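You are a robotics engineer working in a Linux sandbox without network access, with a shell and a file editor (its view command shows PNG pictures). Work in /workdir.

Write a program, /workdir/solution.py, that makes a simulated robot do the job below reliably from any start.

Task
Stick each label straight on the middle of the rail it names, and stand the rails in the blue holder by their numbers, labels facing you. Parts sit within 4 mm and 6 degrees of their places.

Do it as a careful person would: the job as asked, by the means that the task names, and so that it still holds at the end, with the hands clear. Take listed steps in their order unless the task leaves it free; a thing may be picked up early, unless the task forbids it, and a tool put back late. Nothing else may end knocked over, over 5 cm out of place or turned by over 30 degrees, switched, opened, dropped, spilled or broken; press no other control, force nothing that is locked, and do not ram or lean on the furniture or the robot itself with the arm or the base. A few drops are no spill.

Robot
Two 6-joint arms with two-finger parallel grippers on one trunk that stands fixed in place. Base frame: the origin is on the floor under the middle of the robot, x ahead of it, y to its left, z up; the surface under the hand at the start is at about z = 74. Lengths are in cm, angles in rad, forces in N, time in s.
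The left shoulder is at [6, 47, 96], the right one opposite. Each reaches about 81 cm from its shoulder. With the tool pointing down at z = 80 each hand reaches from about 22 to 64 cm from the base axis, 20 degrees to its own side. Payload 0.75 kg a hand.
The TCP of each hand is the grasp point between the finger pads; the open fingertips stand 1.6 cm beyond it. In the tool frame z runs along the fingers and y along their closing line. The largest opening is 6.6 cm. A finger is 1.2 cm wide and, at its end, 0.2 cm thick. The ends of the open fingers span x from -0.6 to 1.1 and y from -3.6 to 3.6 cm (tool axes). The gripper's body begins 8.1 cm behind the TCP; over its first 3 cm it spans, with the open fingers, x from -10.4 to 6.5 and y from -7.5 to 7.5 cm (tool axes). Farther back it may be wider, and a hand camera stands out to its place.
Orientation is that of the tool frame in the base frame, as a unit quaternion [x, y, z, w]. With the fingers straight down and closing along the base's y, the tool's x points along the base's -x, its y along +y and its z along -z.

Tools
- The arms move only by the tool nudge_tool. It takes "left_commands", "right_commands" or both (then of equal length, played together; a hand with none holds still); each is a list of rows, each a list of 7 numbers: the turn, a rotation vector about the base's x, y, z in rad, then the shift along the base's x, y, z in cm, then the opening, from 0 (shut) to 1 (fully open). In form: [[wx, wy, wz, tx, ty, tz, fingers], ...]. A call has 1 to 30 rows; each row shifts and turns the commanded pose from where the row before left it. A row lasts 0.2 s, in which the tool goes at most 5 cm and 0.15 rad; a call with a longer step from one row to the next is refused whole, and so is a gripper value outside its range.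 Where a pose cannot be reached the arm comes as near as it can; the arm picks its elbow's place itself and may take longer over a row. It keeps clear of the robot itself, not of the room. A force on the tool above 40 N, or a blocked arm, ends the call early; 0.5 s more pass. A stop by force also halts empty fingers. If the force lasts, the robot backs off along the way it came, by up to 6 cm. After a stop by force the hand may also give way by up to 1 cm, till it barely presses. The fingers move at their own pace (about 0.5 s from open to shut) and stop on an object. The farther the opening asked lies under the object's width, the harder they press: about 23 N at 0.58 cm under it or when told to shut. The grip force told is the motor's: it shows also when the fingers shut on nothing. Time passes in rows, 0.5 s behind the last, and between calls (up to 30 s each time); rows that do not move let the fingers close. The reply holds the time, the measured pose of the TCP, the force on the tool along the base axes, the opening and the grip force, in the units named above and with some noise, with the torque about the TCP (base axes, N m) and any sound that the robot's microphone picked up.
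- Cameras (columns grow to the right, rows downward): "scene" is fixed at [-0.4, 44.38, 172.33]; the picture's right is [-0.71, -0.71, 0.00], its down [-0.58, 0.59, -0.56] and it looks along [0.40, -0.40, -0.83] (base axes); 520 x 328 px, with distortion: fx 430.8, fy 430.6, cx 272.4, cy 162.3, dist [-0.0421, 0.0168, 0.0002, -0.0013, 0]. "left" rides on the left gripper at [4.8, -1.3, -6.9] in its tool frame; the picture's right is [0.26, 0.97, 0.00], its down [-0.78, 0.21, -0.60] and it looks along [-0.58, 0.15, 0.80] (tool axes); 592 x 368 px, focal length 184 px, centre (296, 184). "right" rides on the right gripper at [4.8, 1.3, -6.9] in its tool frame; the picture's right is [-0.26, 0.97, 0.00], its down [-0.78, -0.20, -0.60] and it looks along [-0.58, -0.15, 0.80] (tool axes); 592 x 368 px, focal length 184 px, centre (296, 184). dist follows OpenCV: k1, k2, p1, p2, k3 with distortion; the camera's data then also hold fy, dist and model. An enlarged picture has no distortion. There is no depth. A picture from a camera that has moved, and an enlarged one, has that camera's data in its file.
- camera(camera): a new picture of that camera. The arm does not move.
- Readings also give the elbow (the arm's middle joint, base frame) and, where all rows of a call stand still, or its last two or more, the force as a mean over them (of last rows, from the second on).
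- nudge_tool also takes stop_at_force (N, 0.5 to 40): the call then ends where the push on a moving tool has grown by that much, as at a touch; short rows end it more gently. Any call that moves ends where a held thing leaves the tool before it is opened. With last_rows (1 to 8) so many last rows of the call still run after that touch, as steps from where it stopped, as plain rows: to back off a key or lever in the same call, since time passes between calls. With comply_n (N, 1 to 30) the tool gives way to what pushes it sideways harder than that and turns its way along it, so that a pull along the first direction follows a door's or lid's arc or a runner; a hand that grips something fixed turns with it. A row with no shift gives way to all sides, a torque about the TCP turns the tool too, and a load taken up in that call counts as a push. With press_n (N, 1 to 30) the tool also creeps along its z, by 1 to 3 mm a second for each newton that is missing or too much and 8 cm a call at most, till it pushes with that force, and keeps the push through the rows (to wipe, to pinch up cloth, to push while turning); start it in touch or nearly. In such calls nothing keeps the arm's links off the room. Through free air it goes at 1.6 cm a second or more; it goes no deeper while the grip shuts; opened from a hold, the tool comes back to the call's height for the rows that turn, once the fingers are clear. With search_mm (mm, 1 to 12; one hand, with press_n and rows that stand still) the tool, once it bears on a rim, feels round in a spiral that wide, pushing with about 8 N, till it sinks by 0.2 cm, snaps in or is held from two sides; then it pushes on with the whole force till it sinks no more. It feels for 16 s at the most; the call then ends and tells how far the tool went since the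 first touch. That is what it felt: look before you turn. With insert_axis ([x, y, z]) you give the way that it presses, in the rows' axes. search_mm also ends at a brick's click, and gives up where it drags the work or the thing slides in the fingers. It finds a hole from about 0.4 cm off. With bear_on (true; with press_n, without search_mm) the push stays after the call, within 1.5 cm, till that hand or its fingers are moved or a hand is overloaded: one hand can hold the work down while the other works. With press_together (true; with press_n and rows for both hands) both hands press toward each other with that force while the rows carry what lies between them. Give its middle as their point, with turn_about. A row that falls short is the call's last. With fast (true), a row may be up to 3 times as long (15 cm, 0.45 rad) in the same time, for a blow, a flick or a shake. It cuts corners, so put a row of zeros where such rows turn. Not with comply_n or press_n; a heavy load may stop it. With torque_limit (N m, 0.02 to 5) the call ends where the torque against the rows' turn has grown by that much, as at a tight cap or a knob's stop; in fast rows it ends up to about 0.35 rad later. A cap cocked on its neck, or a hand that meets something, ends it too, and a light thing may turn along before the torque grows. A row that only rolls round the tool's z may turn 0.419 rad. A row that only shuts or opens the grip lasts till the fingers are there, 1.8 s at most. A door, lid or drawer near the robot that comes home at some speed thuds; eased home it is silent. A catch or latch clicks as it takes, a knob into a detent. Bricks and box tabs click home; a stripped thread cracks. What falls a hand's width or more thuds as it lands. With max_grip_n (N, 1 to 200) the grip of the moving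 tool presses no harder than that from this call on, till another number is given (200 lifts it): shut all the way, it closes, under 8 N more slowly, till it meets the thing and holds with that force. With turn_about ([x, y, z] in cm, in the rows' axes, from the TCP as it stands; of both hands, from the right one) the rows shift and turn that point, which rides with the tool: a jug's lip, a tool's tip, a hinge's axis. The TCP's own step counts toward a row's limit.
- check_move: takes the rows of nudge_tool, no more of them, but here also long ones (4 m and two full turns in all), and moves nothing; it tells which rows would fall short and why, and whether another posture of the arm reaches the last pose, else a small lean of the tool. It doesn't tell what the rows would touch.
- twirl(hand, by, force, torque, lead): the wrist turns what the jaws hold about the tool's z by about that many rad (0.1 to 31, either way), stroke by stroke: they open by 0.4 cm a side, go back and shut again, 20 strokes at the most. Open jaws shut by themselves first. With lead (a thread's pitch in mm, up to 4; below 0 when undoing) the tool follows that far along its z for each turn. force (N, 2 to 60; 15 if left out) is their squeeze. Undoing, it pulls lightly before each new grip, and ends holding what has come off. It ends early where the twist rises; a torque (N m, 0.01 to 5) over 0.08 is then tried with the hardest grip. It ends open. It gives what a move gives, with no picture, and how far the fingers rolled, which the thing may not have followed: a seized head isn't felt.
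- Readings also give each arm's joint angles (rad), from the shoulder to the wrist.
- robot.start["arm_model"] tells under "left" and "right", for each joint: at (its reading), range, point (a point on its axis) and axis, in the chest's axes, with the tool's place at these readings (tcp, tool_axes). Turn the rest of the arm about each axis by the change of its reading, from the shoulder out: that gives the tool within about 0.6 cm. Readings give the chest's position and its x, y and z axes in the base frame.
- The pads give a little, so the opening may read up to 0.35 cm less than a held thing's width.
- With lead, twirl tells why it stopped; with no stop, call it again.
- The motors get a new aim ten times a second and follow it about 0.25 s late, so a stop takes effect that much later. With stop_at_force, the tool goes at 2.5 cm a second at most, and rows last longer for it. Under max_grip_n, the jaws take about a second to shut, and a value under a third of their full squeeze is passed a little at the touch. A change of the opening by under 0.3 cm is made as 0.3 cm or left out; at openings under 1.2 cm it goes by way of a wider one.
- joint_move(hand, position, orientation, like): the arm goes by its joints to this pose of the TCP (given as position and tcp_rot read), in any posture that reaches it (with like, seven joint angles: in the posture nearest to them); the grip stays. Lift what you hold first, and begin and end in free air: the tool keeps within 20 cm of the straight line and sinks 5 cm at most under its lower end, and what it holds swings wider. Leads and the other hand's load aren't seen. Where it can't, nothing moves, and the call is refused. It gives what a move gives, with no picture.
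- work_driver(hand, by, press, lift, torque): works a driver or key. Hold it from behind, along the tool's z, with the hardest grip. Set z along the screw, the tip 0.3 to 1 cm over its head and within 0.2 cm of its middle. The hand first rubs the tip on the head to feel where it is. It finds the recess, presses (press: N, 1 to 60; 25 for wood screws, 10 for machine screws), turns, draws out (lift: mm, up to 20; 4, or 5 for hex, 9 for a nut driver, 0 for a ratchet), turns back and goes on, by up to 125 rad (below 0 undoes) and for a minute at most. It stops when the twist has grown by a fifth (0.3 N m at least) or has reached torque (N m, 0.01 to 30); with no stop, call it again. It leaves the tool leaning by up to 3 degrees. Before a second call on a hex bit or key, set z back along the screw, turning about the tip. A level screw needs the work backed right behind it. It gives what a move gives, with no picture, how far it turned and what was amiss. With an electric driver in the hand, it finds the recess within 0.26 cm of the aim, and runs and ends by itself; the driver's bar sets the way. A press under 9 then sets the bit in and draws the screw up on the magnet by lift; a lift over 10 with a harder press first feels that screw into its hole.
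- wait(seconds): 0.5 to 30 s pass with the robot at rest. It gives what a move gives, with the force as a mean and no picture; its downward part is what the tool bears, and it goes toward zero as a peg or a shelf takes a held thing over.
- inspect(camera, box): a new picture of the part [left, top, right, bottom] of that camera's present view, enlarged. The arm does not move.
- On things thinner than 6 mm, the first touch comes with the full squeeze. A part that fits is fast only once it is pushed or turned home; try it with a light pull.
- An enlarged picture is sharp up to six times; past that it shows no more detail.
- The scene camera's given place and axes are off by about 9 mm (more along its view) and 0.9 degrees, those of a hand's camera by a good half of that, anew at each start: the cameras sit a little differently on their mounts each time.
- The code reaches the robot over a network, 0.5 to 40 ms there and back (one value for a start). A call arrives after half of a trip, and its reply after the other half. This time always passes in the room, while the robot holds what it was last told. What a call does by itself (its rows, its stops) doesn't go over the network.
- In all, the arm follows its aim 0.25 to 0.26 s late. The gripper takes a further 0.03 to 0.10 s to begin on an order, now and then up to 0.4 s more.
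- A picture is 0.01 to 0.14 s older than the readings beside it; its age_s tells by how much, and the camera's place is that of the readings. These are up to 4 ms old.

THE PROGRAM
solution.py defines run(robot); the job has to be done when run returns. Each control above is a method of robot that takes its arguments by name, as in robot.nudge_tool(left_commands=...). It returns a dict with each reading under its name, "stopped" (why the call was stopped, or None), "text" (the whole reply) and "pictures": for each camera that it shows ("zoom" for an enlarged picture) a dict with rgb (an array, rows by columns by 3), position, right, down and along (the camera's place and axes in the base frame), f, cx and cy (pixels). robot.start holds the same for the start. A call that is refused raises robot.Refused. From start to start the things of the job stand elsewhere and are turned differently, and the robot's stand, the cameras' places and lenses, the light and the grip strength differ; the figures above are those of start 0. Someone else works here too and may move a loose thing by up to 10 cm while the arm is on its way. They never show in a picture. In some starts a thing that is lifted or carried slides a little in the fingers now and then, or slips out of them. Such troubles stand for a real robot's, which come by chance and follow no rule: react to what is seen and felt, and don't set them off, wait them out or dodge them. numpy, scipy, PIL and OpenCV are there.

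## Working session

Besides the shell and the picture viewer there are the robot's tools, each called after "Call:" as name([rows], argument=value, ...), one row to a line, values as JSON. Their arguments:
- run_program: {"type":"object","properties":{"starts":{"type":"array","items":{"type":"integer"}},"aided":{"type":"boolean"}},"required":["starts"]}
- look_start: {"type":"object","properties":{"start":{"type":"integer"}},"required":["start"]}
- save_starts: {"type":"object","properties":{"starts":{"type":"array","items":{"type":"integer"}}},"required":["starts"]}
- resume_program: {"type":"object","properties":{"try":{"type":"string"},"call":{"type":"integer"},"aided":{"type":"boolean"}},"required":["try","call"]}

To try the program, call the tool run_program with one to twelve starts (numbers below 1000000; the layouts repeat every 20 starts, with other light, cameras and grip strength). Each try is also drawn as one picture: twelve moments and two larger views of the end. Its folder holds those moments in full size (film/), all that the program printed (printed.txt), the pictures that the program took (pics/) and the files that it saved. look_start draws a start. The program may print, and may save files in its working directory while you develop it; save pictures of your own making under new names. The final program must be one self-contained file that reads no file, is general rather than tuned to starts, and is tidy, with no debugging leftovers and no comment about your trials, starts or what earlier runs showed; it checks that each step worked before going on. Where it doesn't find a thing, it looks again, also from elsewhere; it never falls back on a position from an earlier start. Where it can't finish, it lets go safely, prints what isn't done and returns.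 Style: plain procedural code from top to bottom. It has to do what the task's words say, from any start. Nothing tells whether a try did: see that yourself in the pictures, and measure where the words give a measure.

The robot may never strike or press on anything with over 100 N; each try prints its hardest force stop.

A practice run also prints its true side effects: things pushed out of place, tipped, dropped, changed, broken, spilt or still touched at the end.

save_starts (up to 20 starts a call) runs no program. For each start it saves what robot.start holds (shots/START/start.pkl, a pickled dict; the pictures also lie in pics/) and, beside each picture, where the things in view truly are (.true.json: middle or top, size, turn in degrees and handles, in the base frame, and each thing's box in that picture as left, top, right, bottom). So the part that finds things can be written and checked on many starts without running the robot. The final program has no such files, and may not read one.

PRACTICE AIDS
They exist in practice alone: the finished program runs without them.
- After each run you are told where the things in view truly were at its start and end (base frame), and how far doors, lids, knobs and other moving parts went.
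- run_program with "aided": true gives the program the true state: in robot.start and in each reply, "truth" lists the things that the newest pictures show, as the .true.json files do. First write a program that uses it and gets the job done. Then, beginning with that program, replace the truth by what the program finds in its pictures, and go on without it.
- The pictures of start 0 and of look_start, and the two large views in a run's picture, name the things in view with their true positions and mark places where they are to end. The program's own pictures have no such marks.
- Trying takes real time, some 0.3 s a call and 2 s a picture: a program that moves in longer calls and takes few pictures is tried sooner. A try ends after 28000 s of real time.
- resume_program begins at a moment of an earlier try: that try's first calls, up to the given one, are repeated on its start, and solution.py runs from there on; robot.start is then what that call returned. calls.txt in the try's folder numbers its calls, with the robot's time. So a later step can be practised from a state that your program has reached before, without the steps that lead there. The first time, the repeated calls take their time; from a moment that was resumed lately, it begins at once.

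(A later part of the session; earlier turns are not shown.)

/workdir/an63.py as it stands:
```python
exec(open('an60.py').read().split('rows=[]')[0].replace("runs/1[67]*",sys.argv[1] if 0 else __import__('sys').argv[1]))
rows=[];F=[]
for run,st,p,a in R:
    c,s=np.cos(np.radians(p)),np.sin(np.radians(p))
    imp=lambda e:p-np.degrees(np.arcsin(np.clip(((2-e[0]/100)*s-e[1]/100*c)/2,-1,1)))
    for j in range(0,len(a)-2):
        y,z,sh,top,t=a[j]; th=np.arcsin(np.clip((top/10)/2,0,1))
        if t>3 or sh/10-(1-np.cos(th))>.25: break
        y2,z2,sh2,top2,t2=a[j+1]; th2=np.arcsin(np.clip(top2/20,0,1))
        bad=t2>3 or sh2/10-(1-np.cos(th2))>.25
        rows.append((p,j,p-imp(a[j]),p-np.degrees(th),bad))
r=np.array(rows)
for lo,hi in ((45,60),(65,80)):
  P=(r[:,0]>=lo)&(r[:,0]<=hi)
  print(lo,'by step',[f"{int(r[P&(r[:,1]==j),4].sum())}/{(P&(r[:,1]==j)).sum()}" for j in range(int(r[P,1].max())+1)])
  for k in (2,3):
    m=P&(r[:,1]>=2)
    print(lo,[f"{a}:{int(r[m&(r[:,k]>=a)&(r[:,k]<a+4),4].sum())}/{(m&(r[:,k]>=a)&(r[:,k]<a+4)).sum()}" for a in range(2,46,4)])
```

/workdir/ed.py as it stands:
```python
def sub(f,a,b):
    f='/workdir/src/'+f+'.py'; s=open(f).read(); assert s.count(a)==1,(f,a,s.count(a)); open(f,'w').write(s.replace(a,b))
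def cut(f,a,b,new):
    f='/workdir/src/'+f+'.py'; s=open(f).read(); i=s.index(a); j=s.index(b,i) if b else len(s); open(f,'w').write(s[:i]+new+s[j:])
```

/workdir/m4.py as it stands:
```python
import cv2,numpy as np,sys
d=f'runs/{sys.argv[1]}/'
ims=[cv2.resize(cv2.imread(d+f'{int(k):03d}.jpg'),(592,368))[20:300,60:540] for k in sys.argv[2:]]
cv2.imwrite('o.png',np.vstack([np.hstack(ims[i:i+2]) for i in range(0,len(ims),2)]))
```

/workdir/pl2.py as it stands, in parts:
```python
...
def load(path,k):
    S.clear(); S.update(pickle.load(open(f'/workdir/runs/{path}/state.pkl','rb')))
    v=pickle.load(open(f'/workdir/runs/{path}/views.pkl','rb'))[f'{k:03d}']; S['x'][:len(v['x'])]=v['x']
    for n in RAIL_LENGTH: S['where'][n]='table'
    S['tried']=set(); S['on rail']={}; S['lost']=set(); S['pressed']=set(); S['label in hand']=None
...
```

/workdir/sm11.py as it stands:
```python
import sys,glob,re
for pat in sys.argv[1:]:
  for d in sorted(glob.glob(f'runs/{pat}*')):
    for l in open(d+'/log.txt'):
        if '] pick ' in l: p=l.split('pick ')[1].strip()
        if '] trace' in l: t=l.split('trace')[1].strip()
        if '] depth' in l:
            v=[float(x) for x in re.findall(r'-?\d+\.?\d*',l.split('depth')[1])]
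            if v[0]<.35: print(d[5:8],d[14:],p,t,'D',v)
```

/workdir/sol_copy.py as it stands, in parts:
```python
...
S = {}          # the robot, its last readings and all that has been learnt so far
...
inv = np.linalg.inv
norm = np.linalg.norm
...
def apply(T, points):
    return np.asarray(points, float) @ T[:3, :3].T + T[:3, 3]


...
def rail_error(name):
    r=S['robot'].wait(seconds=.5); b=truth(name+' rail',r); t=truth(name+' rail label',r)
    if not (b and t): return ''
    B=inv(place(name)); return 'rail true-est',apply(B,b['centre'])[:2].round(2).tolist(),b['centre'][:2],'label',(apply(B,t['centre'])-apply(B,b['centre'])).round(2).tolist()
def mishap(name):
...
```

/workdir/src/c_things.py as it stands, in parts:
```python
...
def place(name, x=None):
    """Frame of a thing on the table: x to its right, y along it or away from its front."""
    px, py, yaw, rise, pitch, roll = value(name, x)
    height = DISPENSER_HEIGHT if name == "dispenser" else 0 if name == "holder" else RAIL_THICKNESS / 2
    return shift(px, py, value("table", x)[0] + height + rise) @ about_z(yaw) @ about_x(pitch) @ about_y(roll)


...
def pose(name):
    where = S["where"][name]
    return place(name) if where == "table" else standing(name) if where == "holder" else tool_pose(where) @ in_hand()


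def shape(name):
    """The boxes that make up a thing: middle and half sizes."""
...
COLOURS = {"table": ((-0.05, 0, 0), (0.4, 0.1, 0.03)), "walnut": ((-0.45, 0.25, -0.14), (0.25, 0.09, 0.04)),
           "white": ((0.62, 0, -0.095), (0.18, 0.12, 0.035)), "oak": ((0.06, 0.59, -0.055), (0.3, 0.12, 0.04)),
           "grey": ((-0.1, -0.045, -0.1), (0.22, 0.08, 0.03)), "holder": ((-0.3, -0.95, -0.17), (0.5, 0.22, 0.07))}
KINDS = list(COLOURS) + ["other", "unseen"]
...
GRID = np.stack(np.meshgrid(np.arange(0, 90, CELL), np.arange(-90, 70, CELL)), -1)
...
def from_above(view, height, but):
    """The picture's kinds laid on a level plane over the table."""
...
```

```bash
cd /workdir; cp -r src src_old10; python3 sm7.py 188_; python3 an63.py 'runs/188*'; python3 sm11.py 188_; grep -h "\] depth" runs/188*/log.txt | awk '{print $4}' | sort -n | tr '\n' ' '
```

```text
188_301 ND0 cR |#28gr80 a4 peel a3 r-0 14>1 =11,0,2 cR * cR pushed pushed |#75oa75 a4 r1 17>13 =3,12,-2 cR <left tool> #92 <right arm was stopped on its way> cR * cL cL |#118wh50 loose a3 r-0 2>1 =-3,1,-0 cR * cL |#158wa70 a2 r-1 11>7 =4,6,-1 cR * unmeasured <left tool> #185 <walnut rail is not in fingers>
188_302 ND0 cR |#28gr55 a2 r-1 14>4 =12,3,-1 cR * cR |#65oa55 a6 r0 -4>-12 =-14,-13,1 cR * cL <left tool> #97 <left arm was stopped with white rail> cL |#103wh70 a7 r-0 27>7 =-13,7,1 cR * <left tool> #128 <right arm was stopped with white rail> * cR <left tool> #142 <right arm was stopped on its way> |#143wa55 a4 r-2 33>20 =-2,20,-0 cR <left tool> #160 <right arm was stopped with walnut rail> cR *
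188_304 ND0 cR |#28gr75 a6 r-1 16>8 =-21,8,-1 cR * cL |#65oa70 a1 r1 -6>-3 =-4,-1,1 cR * cL #99 <walnut is not where it was> cL cL #107 <white is not where it was> cL |#112wh70 a4 r1 10>4 =8,4,1 * cL |#154wa75 #157 <walnut label stayed on dispenser> |#157wa75 a3 peel a4 peel a3 r-0 11>-2 =-2,-2,-3 cR *
188_305 ND0 cR |#28gr70 a4 r1 16>0 =9,1,1 cR * cL |#65oa65 a4 r-1 19>12 =2,13,-1 cR * cL cL |#107wh70 a6 r1 25>18 =-9,18,0 cL * cL |#145wa70 a4 r0 6>3 =21,3,-1 cR *
188_306 ND0 cR |#28gr75 a4 r1 15>12 =-2,9,0 cR * cL |#62oa55 a5 r1 23>1 =-5,2,-1 cR * cL cL |#105wh70 a4 r1 7>-8 =4,-8,0 cR * cL |#145wa70 a4 r0 5>0 =-7,0,-1 *
188_307 ND0 cR #24 <grey is not where it was> |#24gr65 a4 r-0 17>13 =-2,14,0 cR * cL |#60oa55 a6 r1 15>10 =9,10,-1 cR * cL |#95wh70 a5 r1 23>7 =-12,7,-0 cR <left tool> #112 <right arm was stopped with white rail> cR * cR #130 <right arm is held back> cR |#136wa55 a3 r-0 13>11 =0,10,1 cR *
188_309 ND2 cL unmeasured unmeasured #45 <can't see how grey rail lies in hand> unmeasured unmeasured #58 <grey is not where it was> cL #64 <grey is not where it was> cR |#71oa55 a-10 peel a5 peel a-8 #100 <oak rail is not where it was> #126 <can't find oak> cL cL |#137wh65 a4 r3 28>19 =14,18,1 cL * cL #175 <walnut rail is not in fingers> cL |#181wa70 a6 r0 19>14 =-25,15,2 cL * cL #235 <grey is not where it was> cR <STOP row 1 (right hand): 40 N (the re [30.5  2.4 80.3] 5.43 > |#240gr75 a3 r-0 24>20 H1.6 =-10,20,2 cR * #299 <can't find oak>
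188_310 ND0 cR |#28gr70 a5 r0 11>1 =-0,2,0 cR * cL |#68oa75 #71 <oak label stayed on dispenser> |#71oa70 #74 <oak label stayed on dispenser> |#74oa70 a5 r1 10>-6 =23,-5,3 cR <left tool> #94 <right arm was stopped on its way> cL cL cR |#110wh50 a4 #121 <alone> r7 13>10 =5,9,-1 cR cL * #147 <left arm is held back> * cL cR #170 <walnut is not where it was> cL cR |#183wa70 a4 #195 <alone> r1 7>3 =-6,3,-1 cR * cR *
188_311 ND0 cR |#28gr55 a4 r2 30>4 =-11,3,1 cR * cL |#62oa55 a6 r1 31>9 =9,11,-2 cR * cL pushed pushed |#102wh75 #105 <white label stayed on dispenser> |#105wh70 #108 <white label stayed on dispenser> |#108wh65 #111 <white label stayed on dispenser> cL cR |#121wa55 loose a-0 r0 15>3 =15,2,-0 cR * cL |#156wh65 a5 r1 23>12 =-11,12,-2 cR *
188_316 ND0 cR |#28gr75 a4 r-1 35>8 =4,7,2 cR * cL |#65oa55 a6 r1 20>8 =6,9,-3 cR * cL |#104wh70 a4 r1 6>-6 =-1,-6,-0 * cL |#134wa75 a3 r1 -5>-13 =5,-14,-1 *
188_319 ND0 |#23gr55 a5 r1 12>5 =-1,5,-3 cR * cR #56 <oak is not where it was> cL #60 <left arm is held back> cL #65 <left arm is held back> cL |#74wh55 a4 r1 8>2 =2,3,-1 cR * cR |#119wa55 a4 r1 8>-1 =-1,-1,-0 cR * cL |#153oa55 a5 r-0 13>-4 =-4,-4,-4 cR *
188_320 ND0 cR |#28gr50 a3 r-1 8>4 =-8,3,0 cR * cL cL |#67oa75 #70 <oak label stayed on dispenser> |#70oa70 a5 r0 9>2 =-10,2,-2 cL * cL cL |#111wh55 a3 r1 4>-0 =-5,-0,1 cL * <left tool> #132 <left arm was stopped with white rail> * cL |#160wa75 a8 r-1 2>-5 =6,-5,1 cR *
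55 ['188']
45 by step ['0/19', '4/19', '3/15', '1/12', '1/11']
45 ['2:0/0', '6:1/2', '10:1/5', '14:2/17', '18:1/13', '22:0/1', '26:0/0', '30:0/0', '34:0/0', '38:0/0', '42:0/0']
45 ['2:0/0', '6:1/1', '10:1/5', '14:0/15', '18:3/17', '22:0/0', '26:0/0', '30:0/0', '34:0/0', '38:0/0', '42:0/0']
65 by step ['2/34', '0/32', '0/32', '2/32', '2/30', '4/28', '2/24', '0/18', '0/7', '0/1']
65 ['2:0/0', '6:1/8', '10:2/21', '14:5/46', '18:2/46', '22:0/17', '26:0/6', '30:0/13', '34:0/13', '38:0/2', '42:0/0']
65 ['2:0/2', '6:0/1', '10:3/35', '14:6/55', '18:1/40', '22:0/5', '26:0/5', '30:0/14', '34:0/7', '38:0/3', '42:0/0']
188 304 oak 70 7,-93|0,0,0 40,4|1,6,0 52,51|2,11,3 109,103|4,16,0 102,85|4,15,0 118,101|4,17,3 98,82|6,15,15 109,82|6,15,15 105,96|7,15,18 177,140|11,18,0 D [0.09, 0.0, 0.69]
188 304 walnut 75 -2,-78|0,0,0 31,2|1,6,0 68,69|2,13,0 92,91|4,16,0 100,86|4,16,0 133,111|6,18,0 111,84|4,17,0 118,103|12,0,1 120,97|12,0,1 129,110|12,0,1 164,117|12,0,1 D [-6.37, -0.2, -0.59]
188 310 oak 75 -4,-66|0,0,0 29,7|1,8,0 62,61|2,12,0 102,93|4,16,0 124,108|6,18,3 118,92|5,17,1 110,97|11,1,1 114,94|11,3,3 132,100|11,3,3 97,92|11,3,3 139,103|11,3,3 D [-5.73, -0.32, -1.6]
188 310 oak 70 -15,-97|0,3,5 40,1|1,8,26 74,56|5,12,11 97,93|8,0,0 109,87|8,0,0 115,113|8,0,0 107,89|8,0,0 97,75|8,0,0 114,103|8,0,0 152,121|8,0,0 D [-5.81, -0.18, -2.87]
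188 311 white 75 3,-73|0,0,0 42,4|1,9,0 75,68|3,14,0 88,86|4,16,0 133,101|6,18,0 140,109|16,0,0 115,90|16,0,0 108,91|16,0,0 132,99|16,0,0 106,86|16,0,0 142,96|16,0,0 D [-6.26, -0.21, -0.16]
188 311 white 70 1,-88|0,0,0 43,12|1,8,26 59,54|6,7,7 93,85|7,0,0 126,96|7,0,0 108,77|7,0,0 116,98|7,0,0 106,90|7,0,0 101,76|7,0,0 137,89|7,0,0 D [-6.26, -0.06, -2.21]
188 311 white 65 28,-98|0,0,0 44,17|0,0,0 79,58|0,0,0 105,100|0,0,0 107,77|0,0,0 125,86|0,0,0 103,80|0,0,0 102,72|0,0,0 139,91|0,0,0 D [-6.08, -0.5, -2.9]
188 311 walnut 55 26,-74|0,0,0 53,11|1,7,0 83,71|4,13,13 101,52|5,11,11 94,61|4,12,12 86,40|5,10,10 140,81|-14,37,109 D [0.1, -0.14, 0.0]
188 320 oak 75 2,-80|0,0,0 21,-6|1,6,0 59,55|2,12,0 98,90|4,16,0 126,97|6,18,0 121,93|6,17,0 111,93|15,0,0 109,90|15,0,0 108,94|15,0,0 105,93|15,0,0 149,106|15,0,0 D [-6.21, 0.54, -0.22]
-6.37 -6.26 -6.26 -6.21 -6.08 -5.81 -5.73 0.09 0.1 0.35 0.43 0.44 0.46 0.47 0.48 0.51 0.54 0.56 0.57 0.57 0.57 0.58 0.6 0.61 0.62 0.62 0.65 0.67 0.67 0.69 0.7 0.7 0.71 0.75 0.79 0.8 0.83 0.85 0.87 0.88 0.89 0.9 0.9 0.9 0.95 0.95 0.96 0.97 1.0 1.01 1.03 1.07 1.13 1.2 1.32 
```

```bash
cd /workdir && awk '{ if (match($2,/#[0-9]+/)) {n=substr($2,2)+0; if (n>=23 && n<=103) print}}' runs/188_start309/log.txt | grep -v "\] check\|\] at \|\] up " | cut -c1-170 | sed 's/rail true-est/R/' | tail -n +2 | head -100
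```

```text
[122s #23] carry grey left [ 28. -21.]
[283s #43] shut [48.29 17.12 76.25] [-0.5, 0.6, 2.6] gap 5.43 24.1  
[284s #44] held rail not measured
[286s #45] held rail not measured
[287s #45] SETBACK can't see how the grey rail lies in the hand
[287s #45]   reading None [5.43, 6.61]
[287s #45]   truth [[27.6, -31.6, 74.9], -37.0, 0]
[289s #46] held rail not measured
[290s #47] held rail not measured
[357s #58] SETBACK the grey is not where it was
[357s #58]   reading None [6.61, 6.61]
[357s #58]   truth [[27.6, -31.6, 74.9], -37.0, 0]
[360s #58] carry grey left [ 28. -21.]
[394s #64] SETBACK the grey is not where it was
[394s #64]   reading None [6.61, 6.61]
[394s #64]   truth [[27.6, -31.6, 74.9], -37.0, 0]
[397s #64] carry oak right [ 28. -21.]
[424s #66] shut [31.17  4.37 76.12] [-0.4, 0.1, 3.8] gap 5.43 23.6  
[425s #67] slip [-0.   -0.03 -0.1  -0.   -0.    0.  ]
[436s #68] slip [-0.    0.03 -0.1  -0.   -0.    0.  ]
[458s #71] short {55: 0.9, 60: 0.0}
[472s #71] short {55: 0.0}
[474s #71] pick oak 55
[485s #73] pinch 0.04 23.7 [1.7, -0.9, 1.2]
[485s #73] trace 18,-74|0,0,0 42,13|1,6,0 80,63|2,12,0 97,48|2,13,0 101,54|3,14,0 79,32|2,11,0 124,67|2,15,11
[487s #74] depth 0.9 [-0.39 -0.16]
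[487s #74] match oak [ 1.07 -1.37] [4.9 0. ] 0.07
[487s #74] match oak [0.91 0.66] [3.2 0. ] 0.09
[487s #74] match oak [-0.54  1.18] [15.4  0. ] 0.15
[503s #77] match oak [0.36 1.29] [-0.3 16.7] 0.92
[503s #77] tip [ 0.11 -0.74  3.21] ('R', [-0.11, 0.25], [28.2, -21.1], 'label', [0.19, 0.7, 2.1])
[508s #78] match oak [-0.18  0.69] [0.1 8.9] 0.94
[508s #78] tip [-0.47 -1.84  2.71] ('R', [-0.18, 0.07], [28.4, -21.5], 'label', [-0.41, -0.1, 1.8])
[511s #79] match oak [-0.17  0.72] [0.  9.6] 0.93
[511s #79] tip [-0.56 -1.86  2.81] ('R', [-0.25, -0.03], [28.8, -22.0], 'label', [-0.36, -0.01, 1.9])
[514s #80] match oak [-0.17  0.79] [-0.1  9.5] 0.93
[514s #80] tip [-0.56 -1.82  2.83] ('R', [-0.23, 0.08], [29.3, -22.4], 'label', [-0.36, -0.01, 1.8])
[518s #81] match oak [-0.14  0.9 ] [ 0.  10.2] 0.92
[518s #81] tip [-0.51 -1.8   2.94] ('R', [-0.22, 0.06], [29.8, -22.9], 'label', [-0.36, -0.01, 1.8])
[522s #82] match oak [0.18 0.7 ] [-1.  0.] 0.7
[522s #82] tip [-0.47 -2.66  2.99] ('R', [-0.14, -0.58], [30.2, -23.4], 'label', [-0.38, -0.23, 1.9])
[524s #83] match oak [ 0.03 -1.67] [-0.1  0. ] 0.66
[524s #83] tip [-0.51 -5.12  2.67] ('R', [-0.25, -3.0], [30.3, -23.5], 'label', [-0.37, -0.24, 1.8])
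[532s #84] match oak [0.07 0.74] [0.3 4. ] 0.92
[532s #84] tip [-0.36 -1.93  2.29] ('R', [0.01, 0.0], [29.4, -21.5], 'label', [-0.36, -0.02, 1.6])
[532s #84] aim [-0.38 -1.04 -0.  ]
[532s #85] match oak [0.07 0.76] [0.4 3.7] 0.92
[532s #85] tip [-0.34 -1.94  2.29] ('R', [0.02, -0.0], [29.4, -21.5], 'label', [-0.36, -0.03, 1.6])
[532s #85] peel
[540s #86] match oak [0.07 0.65] [-0.7  0. ] 0.65
[540s #86] tip [-0.26 -1.29  3.39] ('R', [0.1, 0.16], [29.6, -20.7], 'label', [-0.49, 0.16, 2.1])
[543s #87] match oak [0.06 0.61] [-0.4  0. ] 0.67
[543s #87] tip [-0.23 -1.51  3.15] ('R', [0.08, 0.04], [29.7, -20.1], 'label', [-0.4, 0.1, 2.1])
[546s #88] match oak [-0.17  0.58] [1.1 0.4] 0.7
[546s #88] tip [-0.39 -1.6   2.96] ('R', [0.09, 0.04], [29.9, -19.2], 'label', [-0.54, 0.05, 2.1])
[549s #89] match oak [-0.27  0.49] [0.4 2. ] 0.82
[549s #89] tip [-0.52 -1.87  2.55] ('R', [-0.11, -0.01], [29.9, -18.5], 'label', [-0.45, 0.0, 1.9])
[549s #89] aim [0.  0.5 0. ]
[549s #90] match oak [-0.27  0.48] [0.3 1.7] 0.84
[549s #90] tip [-0.52 -1.88  2.55] ('R', [-0.11, -0.01], [29.9, -18.5], 'label', [-0.45, 0.0, 1.9])
[549s #90] peel
[558s #91] match oak [0.34 1.42] [-1.8 15.9] 0.9
[558s #91] tip [-0.04 -0.8   3.34] ('R', [0.56, 0.66], [30.2, -17.6], 'label', [-0.63, 0.31, 2.6])
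[563s #92] match oak [-0.27 -0.64] [1.3 7.7] 0.91
[563s #92] tip [-0.47 -3.19  3.11] ('R', [0.23, -0.26], [30.2, -17.7], 'label', [-0.79, -1.18, 2.5])
[567s #93] match oak [-0.01 -0.05] [-0.5 10.4] 0.91
[567s #93] tip [-0.26 -2.42  3.19] ('R', [0.2, -0.33], [30.2, -17.7], 'label', [-0.58, -0.28, 2.5])
[569s #94] match oak [-0.32  0.27] [-0.3  9.4] 0.91
[569s #94] tip [-0.6  -2.13  3.09] ('R', [0.2, -0.33], [30.2, -17.7], 'label', [-0.8, -0.06, 2.5])
[572s #95] match oak [ 0.03 -0.43] [ 0.7 14.9] 0.9
[572s #95] tip [-0.13 -2.68  3.35] ('R', [0.2, -0.93], [30.2, -17.7], 'label', [-0.36, -0.05, 2.6])
[575s #96] match oak [0.03 0.09] [ 0.2 11.8] 0.91
[575s #96] tip [-0.15 -2.21  3.16] ('R', [0.22, -0.94], [30.2, -17.7], 'label', [-0.41, 0.53, 2.5])
[578s #97] match oak [-0.14  0.11] [-0.8  2.7] 0.92
[578s #97] tip [-0.36 -2.42  2.58] ('R', [0.28, -0.99], [30.2, -17.7], 'label', [-0.68, 0.43, 2.2])
[578s #97] aim [-0.23 -0.76  0.02]
[578s #98] match oak [-0.18  0.02] [-0.6  1.3] 0.92
[578s #98] tip [-0.4  -2.56  2.58] ('R', [0.23, -1.12], [30.2, -17.7], 'label', [-0.68, 0.44, 2.2])
[585s #99] match oak [ 0.03 -0.07] [-2.4  0. ] 0.9
[585s #99] tip [-0.17 -2.76  1.68] ('R', [0.27, -1.07], [30.4, -17.5], 'label', [-0.45, 0.22, 1.7])
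[601s #99] dab [ 29.83 -14.97  77.86] [-2.4, 7.2, 7.2] gap 0.0 16.5  
[601s #99] pin [0.09 0.64 0.6 ]
[607s #99] rt -28,16|r0 2,h27,t6; -31,11|r-1 1,h21,t6; -31,11|r-1 1,h21,t6; -36,11|r-1 -0,h18,t6; -68,14|r-2 -0,h14,t6;
[620s #100] SETBACK the oak rail is not where it was
[620s #100]   reading None [0.0, 6.61]
[620s #100]   truth [[28.0, -17.4, 75.9], 28.0, 7]
[626s #101] standing [ 0.11 -0.01  0.11 -0.    0.    0.  ] 27 0.2
[631s #102] standing [ 0.    0.   -0.02  0.01  0.01 -0.  ] 18 0.12
```

```bash
cd /workdir && grep -n "grey\|white" runs/188_start309/notes.txt | awk -F: '{print $2}' | awk '$1<=43' | tr '\n' ';' | cut -c1-1800; echo; grep "check" runs/188_start309/log.txt | head -8; sed -n 150,296p src/c_things.py
```

```text
002 grey NO 132 0.73;002 white NO 79 0.60;004 white NO 210 0.94;006 grey NO 110 0.92;006 grey NO 110 0.92;008 white NO 97 0.91;008 white NO 96 0.89;010 grey NO 81 0.73;010 grey NO 77 0.69;012 white NO 205 0.91;012 white NO 205 0.91;014 white NO 225 1.00;014 white NO 225 1.00;016 grey NO 76 0.90;016 white NO 130 1.00;016 white NO 43 1.00;018 white NO 109 0.85;018 white NO 51 0.80;020 grey NO 86 1.00;020 white NO 86 1.00;020 white NO 0 0.00;002 white NO 0 0.00;033 grey NO 96 1.00;033 white NO 0 0.00;033 white NO 95 1.00;033 white NO 0 0.00;043 grey NO 96 1.00;043 white NO 0 0.00;043 white NO 96 1.00;043 white NO 0 0.00;

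[198s #33] check grey [0.04 0.03 0.  ] False
[266s #43] check grey [ 0.09  0.   -0.  ] False
[357s #58] check grey [-0.32  6.13  0.02] False
[394s #64] check grey [ 0.08 -6.29 -0.01] False
[415s #65] check oak [-0.1   0.16  0.  ] True
[417s #66] check oak [ 0.12 -0.03 -0.  ] True
[453s #71] check oak [ 0.01 -1.16  0.  ] False
[474s #72] check dispenser [-0.01  0.03 -0.  ] True
def kinds_at(view, points):
    """The kinds that are seen at points given in the camera's axes."""
    uv = pixels(view, points).astype(np.float32)
    uv[points[..., 2] < 1] = -9
    return cv2.remap(kinds(view), uv[..., 0], uv[..., 1], cv2.INTER_NEAREST, borderValue=KINDS.index("unseen"))


def from_above(view, height, but):
    """The picture's kinds laid on a level plane over the table."""
    points = np.dstack([GRID, np.full(GRID.shape[:2], value("table")[0] + height)])
    C = camera_pose(view)
    plan = kinds_at(view, apply(inv(C), points))
    slanting = norm(points - C[:3, 3], axis=2) > 2.2 * (C[2, 3] - points[0, 0, 2])
    plan[slanting | blocked(C[:3, 3], points, boxes(but), 0)] = KINDS.index("unseen")
    return plan


def coloured_like(name, seen):
    """Which of the seen kinds go with a thing.  In the shade the white rail looks grey, which is allowed
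    for while the grey rail's place is known."""
    colours = ["white" if name == "dispenser" else name]
    if name == "white" and "grey" in S["where"] and "grey" not in S["lost"]:
        colours.append("grey")
    return np.isin(seen, [KINDS.index(colour) for colour in colours])


def spot(view, name):
    """Where in the picture a patch of the thing's colour and size lies; None if nowhere."""
    if name == "holder":
        height, inner, outer = 3.0, (14.5, 1.8), (19.0, 5.0)
    elif name == "dispenser":
        height, inner, outer = DISPENSER_HEIGHT, (11.6, 4.2), (12.6, 5.1)
    else:
        half = shape(name)[0][1][:2]
        height, inner, outer = RAIL_THICKNESS, half - 0.3, half + 0.7
    plan = from_above(view, height, [name])
    alike = coloured_like(name, plan).astype(np.float32)
    inside = 2 * alike - (plan != KINDS.index("unseen"))
    around = np.float32([{"table": 1, "oak": 0, "walnut": 0, "unseen": 0}.get(k, -1) for k in KINDS])[plan]
    around[alike > 0] = -2
    if alike.sum() * CELL ** 2 < 1.5 * inner[0] * inner[1]:
        return None
    steps = np.arange(-44, 45) * CELL
    square, best = np.stack(np.meshgrid(steps, steps), -1), (1.0, None)
    for yaw in rad(np.arange(-180, 0, 4)):
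        local = square @ about_z(yaw)[:2, :2]
        off = np.abs(local)
        body, ring = (off < inner).all(2), (off < np.add(outer, 1.5)).all(2) & (off > outer).any(2)
        if name == "dispenser":
            ring &= local[..., 1] > -inner[1]       # the labels stand out there
        elif name in S["on rail"]:
            body &= (off > (2.3, 3.3)).any(2)
        filled, framed = cv2.filter2D(inside, -1, body / body.sum()), cv2.filter2D(around, -1, ring / ring.sum())
        score = (filled + framed) * (filled > 0.55) * (framed > 0.25)
        if score.max() > best[0]:
            best = score.max(), shift(*GRID.reshape(-1, 2)[score.argmax()], value("table")[0] + height / 2) @ about_z(yaw)
    if best[1] is None:
        return None
    return best[1] @ (shift(y=-3.7) if name == "dispenser" else np.eye(4))


def looks_like(view, name, T):
    """Whether the ends of a thing at T, in the camera's axes, would lie on pixels of its colour."""
    if name == "holder":
        points = [(x, y, HOLDER_HEIGHT) for x in (11, 12, 13, 14) for y in (-1.6, 1.6)]
    elif name == "dispenser":
        points = [(x, y, 0) for x in (8, 9, 10, 11) for y in (4, 5, 6, 7.5)]
    else:
        points = [(x, RAIL_LENGTH[name] / 2 - y, 0.9) for x in (-2, 0, 2) for y in (0.6, 1.4, 2.2, 3.5)]
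    points = apply(T, np.r_[points, np.multiply(points, (1, -1, 1) if name in RAIL_LENGTH else (-1, 1, 1))])
    C = camera_pose(view)
    seen = kinds_at(view, points[None])[0][~blocked(C[:3, 3], apply(C, points), boxes([name]), 0.3)]
    return coloured_like(name, seen).sum() >= 0.75 * (seen != KINDS.index("unseen")).sum()


def refine(view, name, fits=None):
    """Measure a thing near its known place; given a list, only put the fit in there."""
    def accept(fit):
        alike = looks_like(view, name, fit["pose"]) or (
            fits is None and fit["share"] > 0.85 and np.diag(fit["noise"])[:2].max() < 0.2 ** 2)
        if alike and fits is not None:
            fits.append(fit)
        return alike and fits is None

    hand, way = view["hand"], camera_pose(view)[:3, 3] - place(name)[:3, 3]
    model = in_sight(view, name, place(name), model_of(name) if fits is None else with_label(name))
    return norm(way) < np.clip(way[2] / 0.45, 25, 58) and measure(
        view, model, lambda x: inv(camera_pose(view, x)) @ place(name, x),
        [hand, hand + " camera", name, "table"], view["hidden"], least=(60, 0.62), accept=accept)


def look_alikes(view, name, T):
    """The poses at which a thing looks much as it does lying at T."""
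    if name not in RAIL_LENGTH:
        return [T @ shift(k * (POCKET_PITCH if name == "holder" else LABEL_PITCH)) for k in (0, -1, 1)]
    ray = camera_pose(view)[:3, 3] - T[:3, 3]
    return [shift(*ray / ray[2] * RAIL_LENGTH[name] / 2 * abs(np.sin(tilt))) @ T @ about_z(yaw) @ about_x(tilt)
            for yaw in ((0, np.pi) if name in S["on rail"] else (0,))
            for tilt in rad((0, 5, -5, 12, -12, 19, -19, 27, -27) if name in S["fallen"] else (0,))]


def discover(view, name):
    """Look for a thing anywhere in the picture; if it isn't where it was, forget its old place."""
    guess, hand, fits = spot(view, name), view["hand"], []
    if guess is None:
        return False
    known = S["where"].get(name) == "table" and name not in S["lost"]
    if known and name in RAIL_LENGTH and guess[:2, 0] @ place(name)[:2, 0] < 0:
        guess = guess @ about_z(np.pi)
    before = S["x"].copy(), S["P"].copy(), dict(S["index"]), dict(S["where"])
    for T in look_alikes(view, name, guess) + ([place(name)] if known else []):
        set_place(name, T, (0.7, 0.7, 0.04), leaning=T[2, 2] < 0.999)
        refine(view, name, fits)
    S["x"], S["P"], S["index"], S["where"] = before
    merit, fit = max(((f["count"] * f["share"], f) for f in fits), key=lambda pair: pair[0], default=(0, None))
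    if fit is None or fit["share"] < 0.7:
        return False
    finding = (lambda x: inv(camera_pose(view, x)) @ place(name, x), [hand, hand + " camera", name, "table"],
               fit["pose"], fit["noise"])
    if known and learn(*finding):
        S["merit"][name] = max(merit, S["merit"][name])
        return True
    if known and merit < S["merit"][name] and (name == "holder" or fit["share"] < 0.8):     # the holder is fixed
        return False
    T, S["merit"][name] = camera_pose(view) @ fit["pose"], merit
    set_place(name, T, (5, 5, 0.3), leaning=name in S["fallen"] and T[2, 3] > guess[2, 3] + 0.35)
    learn(*finding)
    return True


def is_standing(view, name):
    """Whether a rail is seen in its pocket, where it may lean a little."""
    foot = shift(y=-RAIL_LENGTH[name] / 2)
    model = moved(in_sight(view, name, standing(name), model_of(name)), inv(foot))
    eye = apply(inv(standing(name)), camera_pose(view)[:3, 3])
    if len(model) < 60 or norm(eye) > 35 or eye[2] < 0.2 * norm(eye):
        return False
    expected = inv(camera_pose(view)) @ standing(name) @ foot
    fit = search_edges(view, model, expected, np.diag(np.square((0.25, 0.2, 0.25, 0.03, 0.02, 0.015))), view["hidden"])
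    off = difference(expected, fit["pose"])
    good = fit["count"] > 60 and fit["share"] > 0.82 and norm(off[:3]) < 1.2 and norm(off[3:]) < 0.17
    note(view, model, fit, ["standing"], good); say("standing", off.round(2), fit["count"], round(fit["share"], 2))  # DEV
    return good


def find(view, name):
    return (S["where"].get(name) == "table" and refine(view, name)) or discover(view, name)
```

```bash
cd /workdir && python3 m4.py 188_start309 002 016 020 033; grep -n "COLOURS = " -A12 src/b_see.py; grep -n "def kinds" -A22 src/b_see.py; cat off.py | head -30; grep -n "def check_place" -A28 src/g_rails.py
```

```text
import glob,sys,pickle,time
exec(''.join(open(f).read() for f in sorted(glob.glob('/workdir/src/[a-z]_*.py'))+['/workdir/src/dev.py']))
def load(run):
    S.clear(); S.update(pickle.load(open(f'/workdir/runs/{run}/state.pkl','rb')))
    V=pickle.load(open(f'/workdir/runs/{run}/views.pkl','rb'))
    for k,v in V.items(): v['light']=cv2.GaussianBlur(v['rgb'].astype(np.float32),(0,0),.7)+12; v['name']=k
    return V
def montage(ims,cols,scale=1,out='v/m1.png'):
    ims=[cv2.resize(i,None,fx=scale,fy=scale,interpolation=cv2.INTER_AREA) for i in ims]; h=max(i.shape[0] for i in ims); w=max(i.shape[1] for i in ims)
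    M=np.zeros((h*((len(ims)+cols-1)//cols),w*cols,3),np.uint8)
    for k,i in enumerate(ims): M[k//cols*h:k//cols*h+i.shape[0],k%cols*w:k%cols*w+i.shape[1]]=i
    cv2.imwrite(out,M)
PAL=np.array([(60,160,60),(30,50,110),(255,255,255),(0,160,255),(130,130,130),(255,60,0),(200,0,200),(0,0,0)],np.uint8)
def upgrade(x,index):
    """old state -> new layout"""
    P=S['P']; S['x'],S['P'],S['index']=np.zeros(0),np.zeros((0,0)),{}
    for n,i in index.items():
        m=list(x[i]); sd=list(np.sqrt(np.diag(P)[i]))
        if len(m)==3: m+=[0]*3; sd=[.1,.1,.005,0,0,0]
        add_unknown(n,m,sd)
    S.setdefault('fallen',set())
5:def check_place(hand, name, planned):
6-    """Measure a thing that the hand is about to work on; it has to be where the plan has it."""
7-    here = tool_pose(hand)
8-    seen = sight(look(hand), name)
9-    if not seen:
10-        slide(hand, shift(z=3) @ here, within=None)
11-        search(name, [hand] + [other for other in HANDS if other != hand])
12-    off = difference(planned, place(name))
13-    say("check", name, off[[0, 1, 5]].round(2), seen)  # DEV
14-    if S["where"][name] != "table" or norm(off[:2]) > 1.5 or norm(off[3:]) > 0.12:
15-        raise Trouble(f"the {name} is not where it was")
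16-    if not seen:
17-        take_turn(hand)
18-        travel(hand, here, 0.15)
19-
20-
21-def grips(hand, name):
22-    """Whether the rail is between the fingers; if not, it has to be looked for."""
23-    if abs(gap(hand) - RAIL_WIDTH) < 0.35:
24-        return True
25-    if S["where"][name] == hand:
26-        set_place(name, pose(name))
27-        S["fallen"].add(name)
28-    S["lost"].add(name)
29-    return False
30-
31-
32-def check_grip(hand, name):
33-    if not grips(hand, name):
```

View /workdir/o.png

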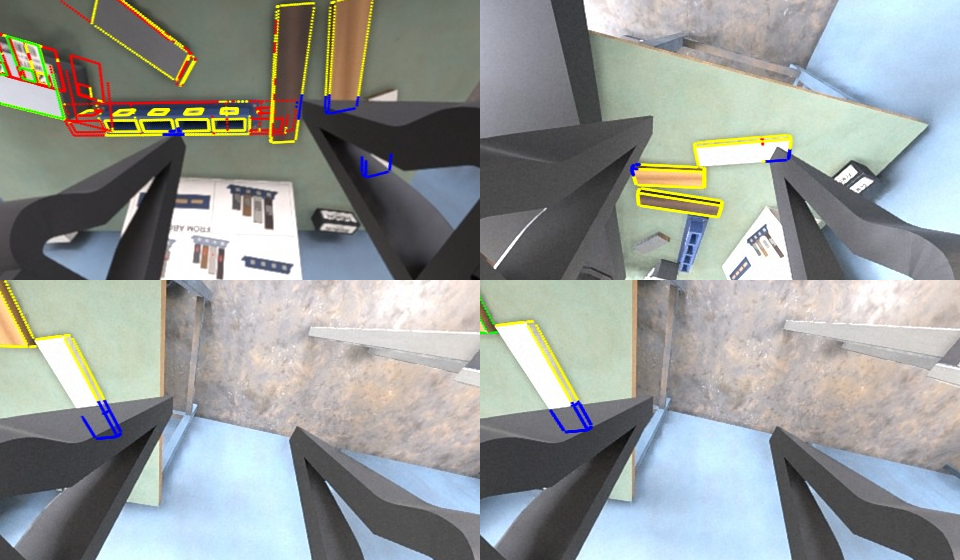

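```bash
cd /workdir && sed -n 108,149p src/c_things.py; grep -n "def tones" -A8 src/*.py | cut -d- -f3-; grep -n "def look(" -A22 src/b_see.py src/c_things.py | cut -d- -f3-; cat an43.py; cat an40.py
```

```text
        return model_of(name)
    label = outline(rectangle(*SWATCH), -1, 0.12) if name == "white" else LABEL_MODEL
    return np.vstack([model_of(name), moved(label, S["on rail"][name])])


def in_sight(view, name, T, model):
    """The part of a thing's model that nothing hides when the thing is at T."""
    eye, points = camera_pose(view)[:3, 3], apply(T, model[:, :3])
    own = [(T @ B, half) for B, half in shape(name)]
    return model[~blocked(eye, points, own, -0.04) & ~blocked(eye, points, boxes([name]), 0.15)]


# ---------------------------------------------------------------- finding things by colour

# lightness, warmth and greenness (logarithms of colour ratios) less those of the table, and their spreads
COLOURS = {"table": ((-0.05, 0, 0), (0.4, 0.1, 0.03)), "walnut": ((-0.45, 0.25, -0.14), (0.25, 0.09, 0.04)),
           "white": ((0.62, 0, -0.095), (0.18, 0.12, 0.035)), "oak": ((0.06, 0.59, -0.055), (0.3, 0.12, 0.04)),
           "grey": ((-0.1, -0.045, -0.1), (0.22, 0.08, 0.03)), "holder": ((-0.3, -0.95, -0.17), (0.5, 0.22, 0.07))}
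KINDS = list(COLOURS) + ["other", "unseen"]
CELL = 0.5
GRID = np.stack(np.meshgrid(np.arange(0, 90, CELL), np.arange(-90, 70, CELL)), -1)


def tones(light):
    r, g, b = np.moveaxis(np.log(light - 8), -1, 0)
    return np.stack([(r + g + b) / 3, r - b, g - (r + b) / 2], -1)


def kinds(view):
    """For each pixel, the index in KINDS of what it looks like."""
    if "kinds" not in view:
        c = tones(cv2.GaussianBlur(view["light"], (0, 0), 1))
        green = (c[..., 2] > 0.055) & (np.abs(c[..., 1] - 0.1) < 0.3) & (view["hidden"] == 0)
        if green.mean() > 0.04:
            S["table tones"][view["hand"]] = np.median(c[green], axis=0)
        c = c - S["table tones"][view["hand"]]
        unlike = [norm((c - mean) / spread, axis=2) for mean, spread in COLOURS.values()]
        view["kinds"] = np.argmin(unlike + [np.full(green.shape, 2.7)], axis=0).astype(np.uint8)
        view["kinds"][view["hidden"] > 0] = KINDS.index("unseen")
    return view["kinds"]


src/c_things.py:131:def tones(light):
    r, g, b = np.moveaxis(np.log(light - 8), -1, 0)
    return np.stack([(r + g + b) / 3, r - b, g - (r + b) / 2], -1)


def kinds(view):
    """For each pixel, the index in KINDS of what it looks like."""
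    if "kinds" not in view:
        c = tones(cv2.GaussianBlur(view["light"], (0, 0), 1))
src/b_see.py:18:def look(hand, box=None):
    """A picture of the hand's camera, or an enlarged part of its view."""
    if box is None:
        picture = S["robot"].camera(camera=hand)["pictures"][hand]
    else:
        picture = S["robot"].inspect(camera=hand, box=[int(v) for v in box])["pictures"]["zoom"]
    q = joints(hand)
    view = dict(picture, hand=hand, q=q, gap=gap(hand),
                read=camera_frame(picture) @ inv(S["mount"][hand]) @ inv(forward(hand, q)),
                light=cv2.GaussianBlur(picture["rgb"].astype(np.float32), (0, 0), 0.7) + 12)
    view["hidden"] = finger_mask(view)
    log_view(view)  # DEV
    return view


def mount(hand, x=None):
    e = value(hand + " camera", x)
    return S["mount"][hand] @ small_move(e)


def camera_pose(view, x=None):
    hand, q = view["hand"], view["q"]
    return view["read"] @ forward(hand, q + joint_errors(hand, q, x)) @ mount(hand, x)
from an40 import *
import off, multiprocessing as mp
off.say=lambda *a:None
def one(run):
    try: views,keep=fresh(run)
    except Exception as e: return run+' ERR '+str(e)
    end={n:keep['x'][keep['index'][n]][:2] for n in ('holder','dispenser')}
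    hist={n:[] for n in THINGS}
    for v in views:
        v['shows']=[n for n in THINGS if discover(v,n)]
        for n in v['shows']: hist[n].append(value(n)[:2].copy())
    out=[]
    for n,h in hist.items():
        if not h: out.append(n+' MISSING')
        elif np.ptp(h,axis=0).max()>3: out.append(n+' JUMP '+str(np.round(h).tolist()))
    for n in end:
        if hist[n] and norm(hist[n][-1]-end[n])>2: out.append(n+' off %.1f'%norm(hist[n][-1]-end[n]))
    return run+' '+''.join(str(len(h)) for h in hist.values())+' '+' '.join(out)
runs=[d[5:] for p in sys.argv[1:] for d in sorted(glob.glob(f'runs/{p}*'))]
with mp.Pool(4) as p: print(*p.map(one,runs),sep=' ; ')
from off import *
def fresh(run):
    V=load(run); keep=dict(S); m=S['mount']
    S.clear(); S.update({"reading":keep['reading'],"x": np.zeros(0), "P": np.zeros((0, 0)),"on liner": {k: label_slot(k) for k in range(4)}, "label in hand": None, "working": None, "pushed": 0})
    S.update({key: set() for key in ("lost", "fallen", "true")})
    S.update({key: {} for key in ("index", "grip", "lag", "lead", "mount", "where", "merit", "on rail", "missed", "table tones")})
    add_unknown("table", [74.0], [0.15]); S['mount']=m
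    for hand in HANDS:
        S["table tones"][hand] = np.array([4.7, 0.1, 0.1])
        add_unknown(hand, np.zeros(8), [0.008, 0.012, 0.012, 0.03, 0.025, 0.05, 0.004, 0.006])
        add_unknown(hand + " camera", np.zeros(6), [0.3, 0.3, 0.7, 0.008, 0.008, 0.008])
    L=[V[f'{k:03d}'] for k in range(1,21)]
    measure_fingers('right',L[0:10:2]); measure_fingers('left',L[10:20:2])
    views=L[1::2]
    for v in views: v['hidden']=finger_mask(v)
    return views,keep
say=lambda *a:None
if __name__=='__main__':
    views,keep=fresh('089_start161')
    montage([x for v in (views[0],views[2],views[3]) for x in (v['rgb'][...,::-1],PAL[kinds(v)])],2,1)
```

```bash
cd /workdir && cat > e2.py <<'E'
from ed import *
sub('c_things','''        c = c - S["table tones"][view["hand"]]
''','''        burnt_out = c[..., 0] > np.log(240)
        c = c - S["table tones"][view["hand"]]
        c[burnt_out, 0] = COLOURS["white"][0][0]
''')
sub('c_things','''def coloured_like(''','''def is_placed(name):
    return name in S["where"] and name not in S["lost"]


def coloured_like(''')
sub('c_things','''name == "white" and "grey" in S["where"] and "grey" not in S["lost"]:''','''name == "white" and is_placed("grey"):''')
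sub('c_things','''    if guess is None:
        return False
    known''','''    if guess is None or (name == "grey" and is_placed("white") and
                         norm(apply(inv(pose("white")), guess[:3, 3]) / (2, 7, 2)) < 1):
        return False
    known''')
E
python3 e2.py; grep -n "^def pose" -A10 src/c_things.py; python3 - <<'E'
import pickle,glob,numpy as np
o=[]
for f in glob.glob('/workdir/runs/*/state.pkl'):
    try: S=pickle.load(open(f,'rb')); o+=[(round(float(np.exp(t[0]))),f.split('/')[3],h[0]) for h,t in S['table tones'].items()]
    except Exception as e: pass
seen=set(); u=[]
for a in sorted(o):
    k=(a[1][4:],a[2])
    if k not in seen: seen.add(k); u.append(a)
print(len(u),u[:4],u[-10:])
E
nproc; time python3 an43.py 188_ 179_
```

```text
53:def pose(name):
54-    where = S["where"][name]
55-    return place(name) if where == "table" else standing(name) if where == "holder" else tool_pose(where) @ in_hand()
56-
57-
58-def shape(name):
59-    """The boxes that make up a thing: middle and half sizes."""
60-    if name == "holder":
61-        return [(shift(z=2.4), np.array([14.75, 2.0, 2.4])), (shift(z=0.4), np.array([17.2, 3.3, 0.4]))]
62-    if name == "dispenser":
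63-        return [(shift(0, 4.15, -3.8), np.array([12.5, 4.75, 3.75]))]
314 [(77, '070_start150', 'r'), (79, '188_start304', 'l'), (80, '148_start223', 'r'), (80, '173_start250', 'l')] [(153, '078_start163', 'l'), (153, '157_start240', 'l'), (155, '053_start99', 'r'), (155, '173_start252', 'r'), (158, '178_start267', 'r'), (159, '177_start263', 'r'), (159, '178_start267', 'l'), (161, '188_start302', 'r'), (164, '148_start228', 'r'), (196, '188_start309', 'l')]
2
188_start301 515657 dispenser off 4.4 ; 188_start302 425667  ; 188_start304 634545 white JUMP [[33.0, 31.0], [66.0, -1.0], [34.0, 30.0], [34.0, 30.0]] walnut JUMP [[26.0, 9.0], [30.0, 9.0], [29.0, 9.0], [29.0, 9.0], [30.0, 9.0]] ; 188_start305 624363 white JUMP [[68.0, -27.0], [42.0, 32.0], [24.0, -17.0], [42.0, 32.0], [42.0, 32.0], [43.0, 32.0]] ; 188_start306 624846  ; 188_start307 535858  ; 188_start309 513775  ; 188_start310 724455 white JUMP [[44.0, 34.0], [25.0, -18.0], [44.0, 34.0], [44.0, 34.0], [44.0, 34.0]] ; 188_start311 523776 dispenser off 4.0 ; 188_start316 546643  ; 188_start319 435868 white JUMP [[47.0, 21.0], [33.0, -14.0], [46.0, 21.0], [45.0, 21.0], [45.0, 21.0], [45.0, 21.0]] ; 188_start320 426556 white JUMP [[69.0, -24.0], [49.0, 38.0], [49.0, 38.0], [49.0, 38.0], [49.0, 39.0]] ; 179_start280 625536  ; 179_start281 515757 dispenser off 4.4 ; 179_start282 634657  ; 179_start283 325868 white JUMP [[52.0, 18.0], [34.0, -15.0], [51.0, 18.0], [51.0, 18.0], [51.0, 17.0], [51.0, 18.0]] ; 179_start287 535768 white JUMP [[21.0, 15.0], [41.0, 23.0], [40.0, 24.0], [39.0, 24.0], [39.0, 24.0], [39.0, 24.0]] ; 179_start289 523765 dispenser JUMP [[33.0, -55.0], [28.0, -56.0]] ; 179_start291 523675 dispenser off 3.9 ; 179_start293 526647 oak JUMP [[31.0, 13.0], [34.0, 14.0], [34.0, 14.0], [34.0, 15.0], [34.0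, 15.0], [34.0, 14.0]] ; 179_start296 735644 white JUMP [[31.0, -20.0], [38.0, 34.0], [38.0, 35.0], [38.0, 34.0]] ; 179_start298 435778  ; 179_start299 535878 white JUMP [[47.0, 21.0], [32.0, -14.0], [46.0, 21.0], [45.0, 21.0], [45.0, 21.0], [46.0, 21.0], [46.0, 21.0]] ; 179_start300 725545 white JUMP [[69.0, -24.0], [49.0, 38.0], [49.0, 38.0], [49.0, 38.0]]
real	6m23.115s
user	12m28.920s
sys	0m6.943s
```

```bash
cd /workdir && cat > e2.py <<'E'
from ed import *
sub('c_things','''    if guess is None or (name == "grey" and is_placed("white") and
                         norm(apply(inv(pose("white")), guess[:3, 3]) / (2, 7, 2)) < 1):
''','''    if guess is None:
''')
sub('c_things','''    plan = from_above(view, height, [name])
    alike''','''    plan, twin = from_above(view, height, [name]), {"white": "grey", "grey": "white"}.get(name)
    if is_placed(twin) and S["where"][twin] == "table":
        on_twin = (np.abs((GRID - place(twin)[:2, 3]) @ place(twin)[:2, :2]) < shape(twin)[0][1][:2] + 1.5).all(2)
        plan[on_twin & (plan == KINDS.index("grey"))] = KINDS.index("other")
    alike''')
E
python3 e2.py; for r in 188_start304 188_start305 188_start320 179_start300; do grep "white" runs/$r/notes.txt | awk '$1<=20 && $4>0' | sed 's/ white NO//' | tr '\n' ';'; echo; done
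```

```text
012 186 0.93;014 133 0.95;016 197 0.98;020 130 0.81;020 130 0.81;018 white ok 60 1.00;
010 122 0.87;012 178 1.00;014 74 1.00;014 17 1.00;016 201 1.00;018 120 0.81;018 119 0.80;020 134 0.88;020 134 0.88;
006 132 0.86;012 143 0.93;016 169 0.98;016 171 0.99;018 158 0.70;018 158 0.70;020 173 0.84;020 177 0.86;
006 136 0.94;012 118 0.88;016 171 0.99;016 171 0.99;018 151 0.67;018 151 0.67;020 176 0.86;020 178 0.87;018 white ok 151 0.67;
```

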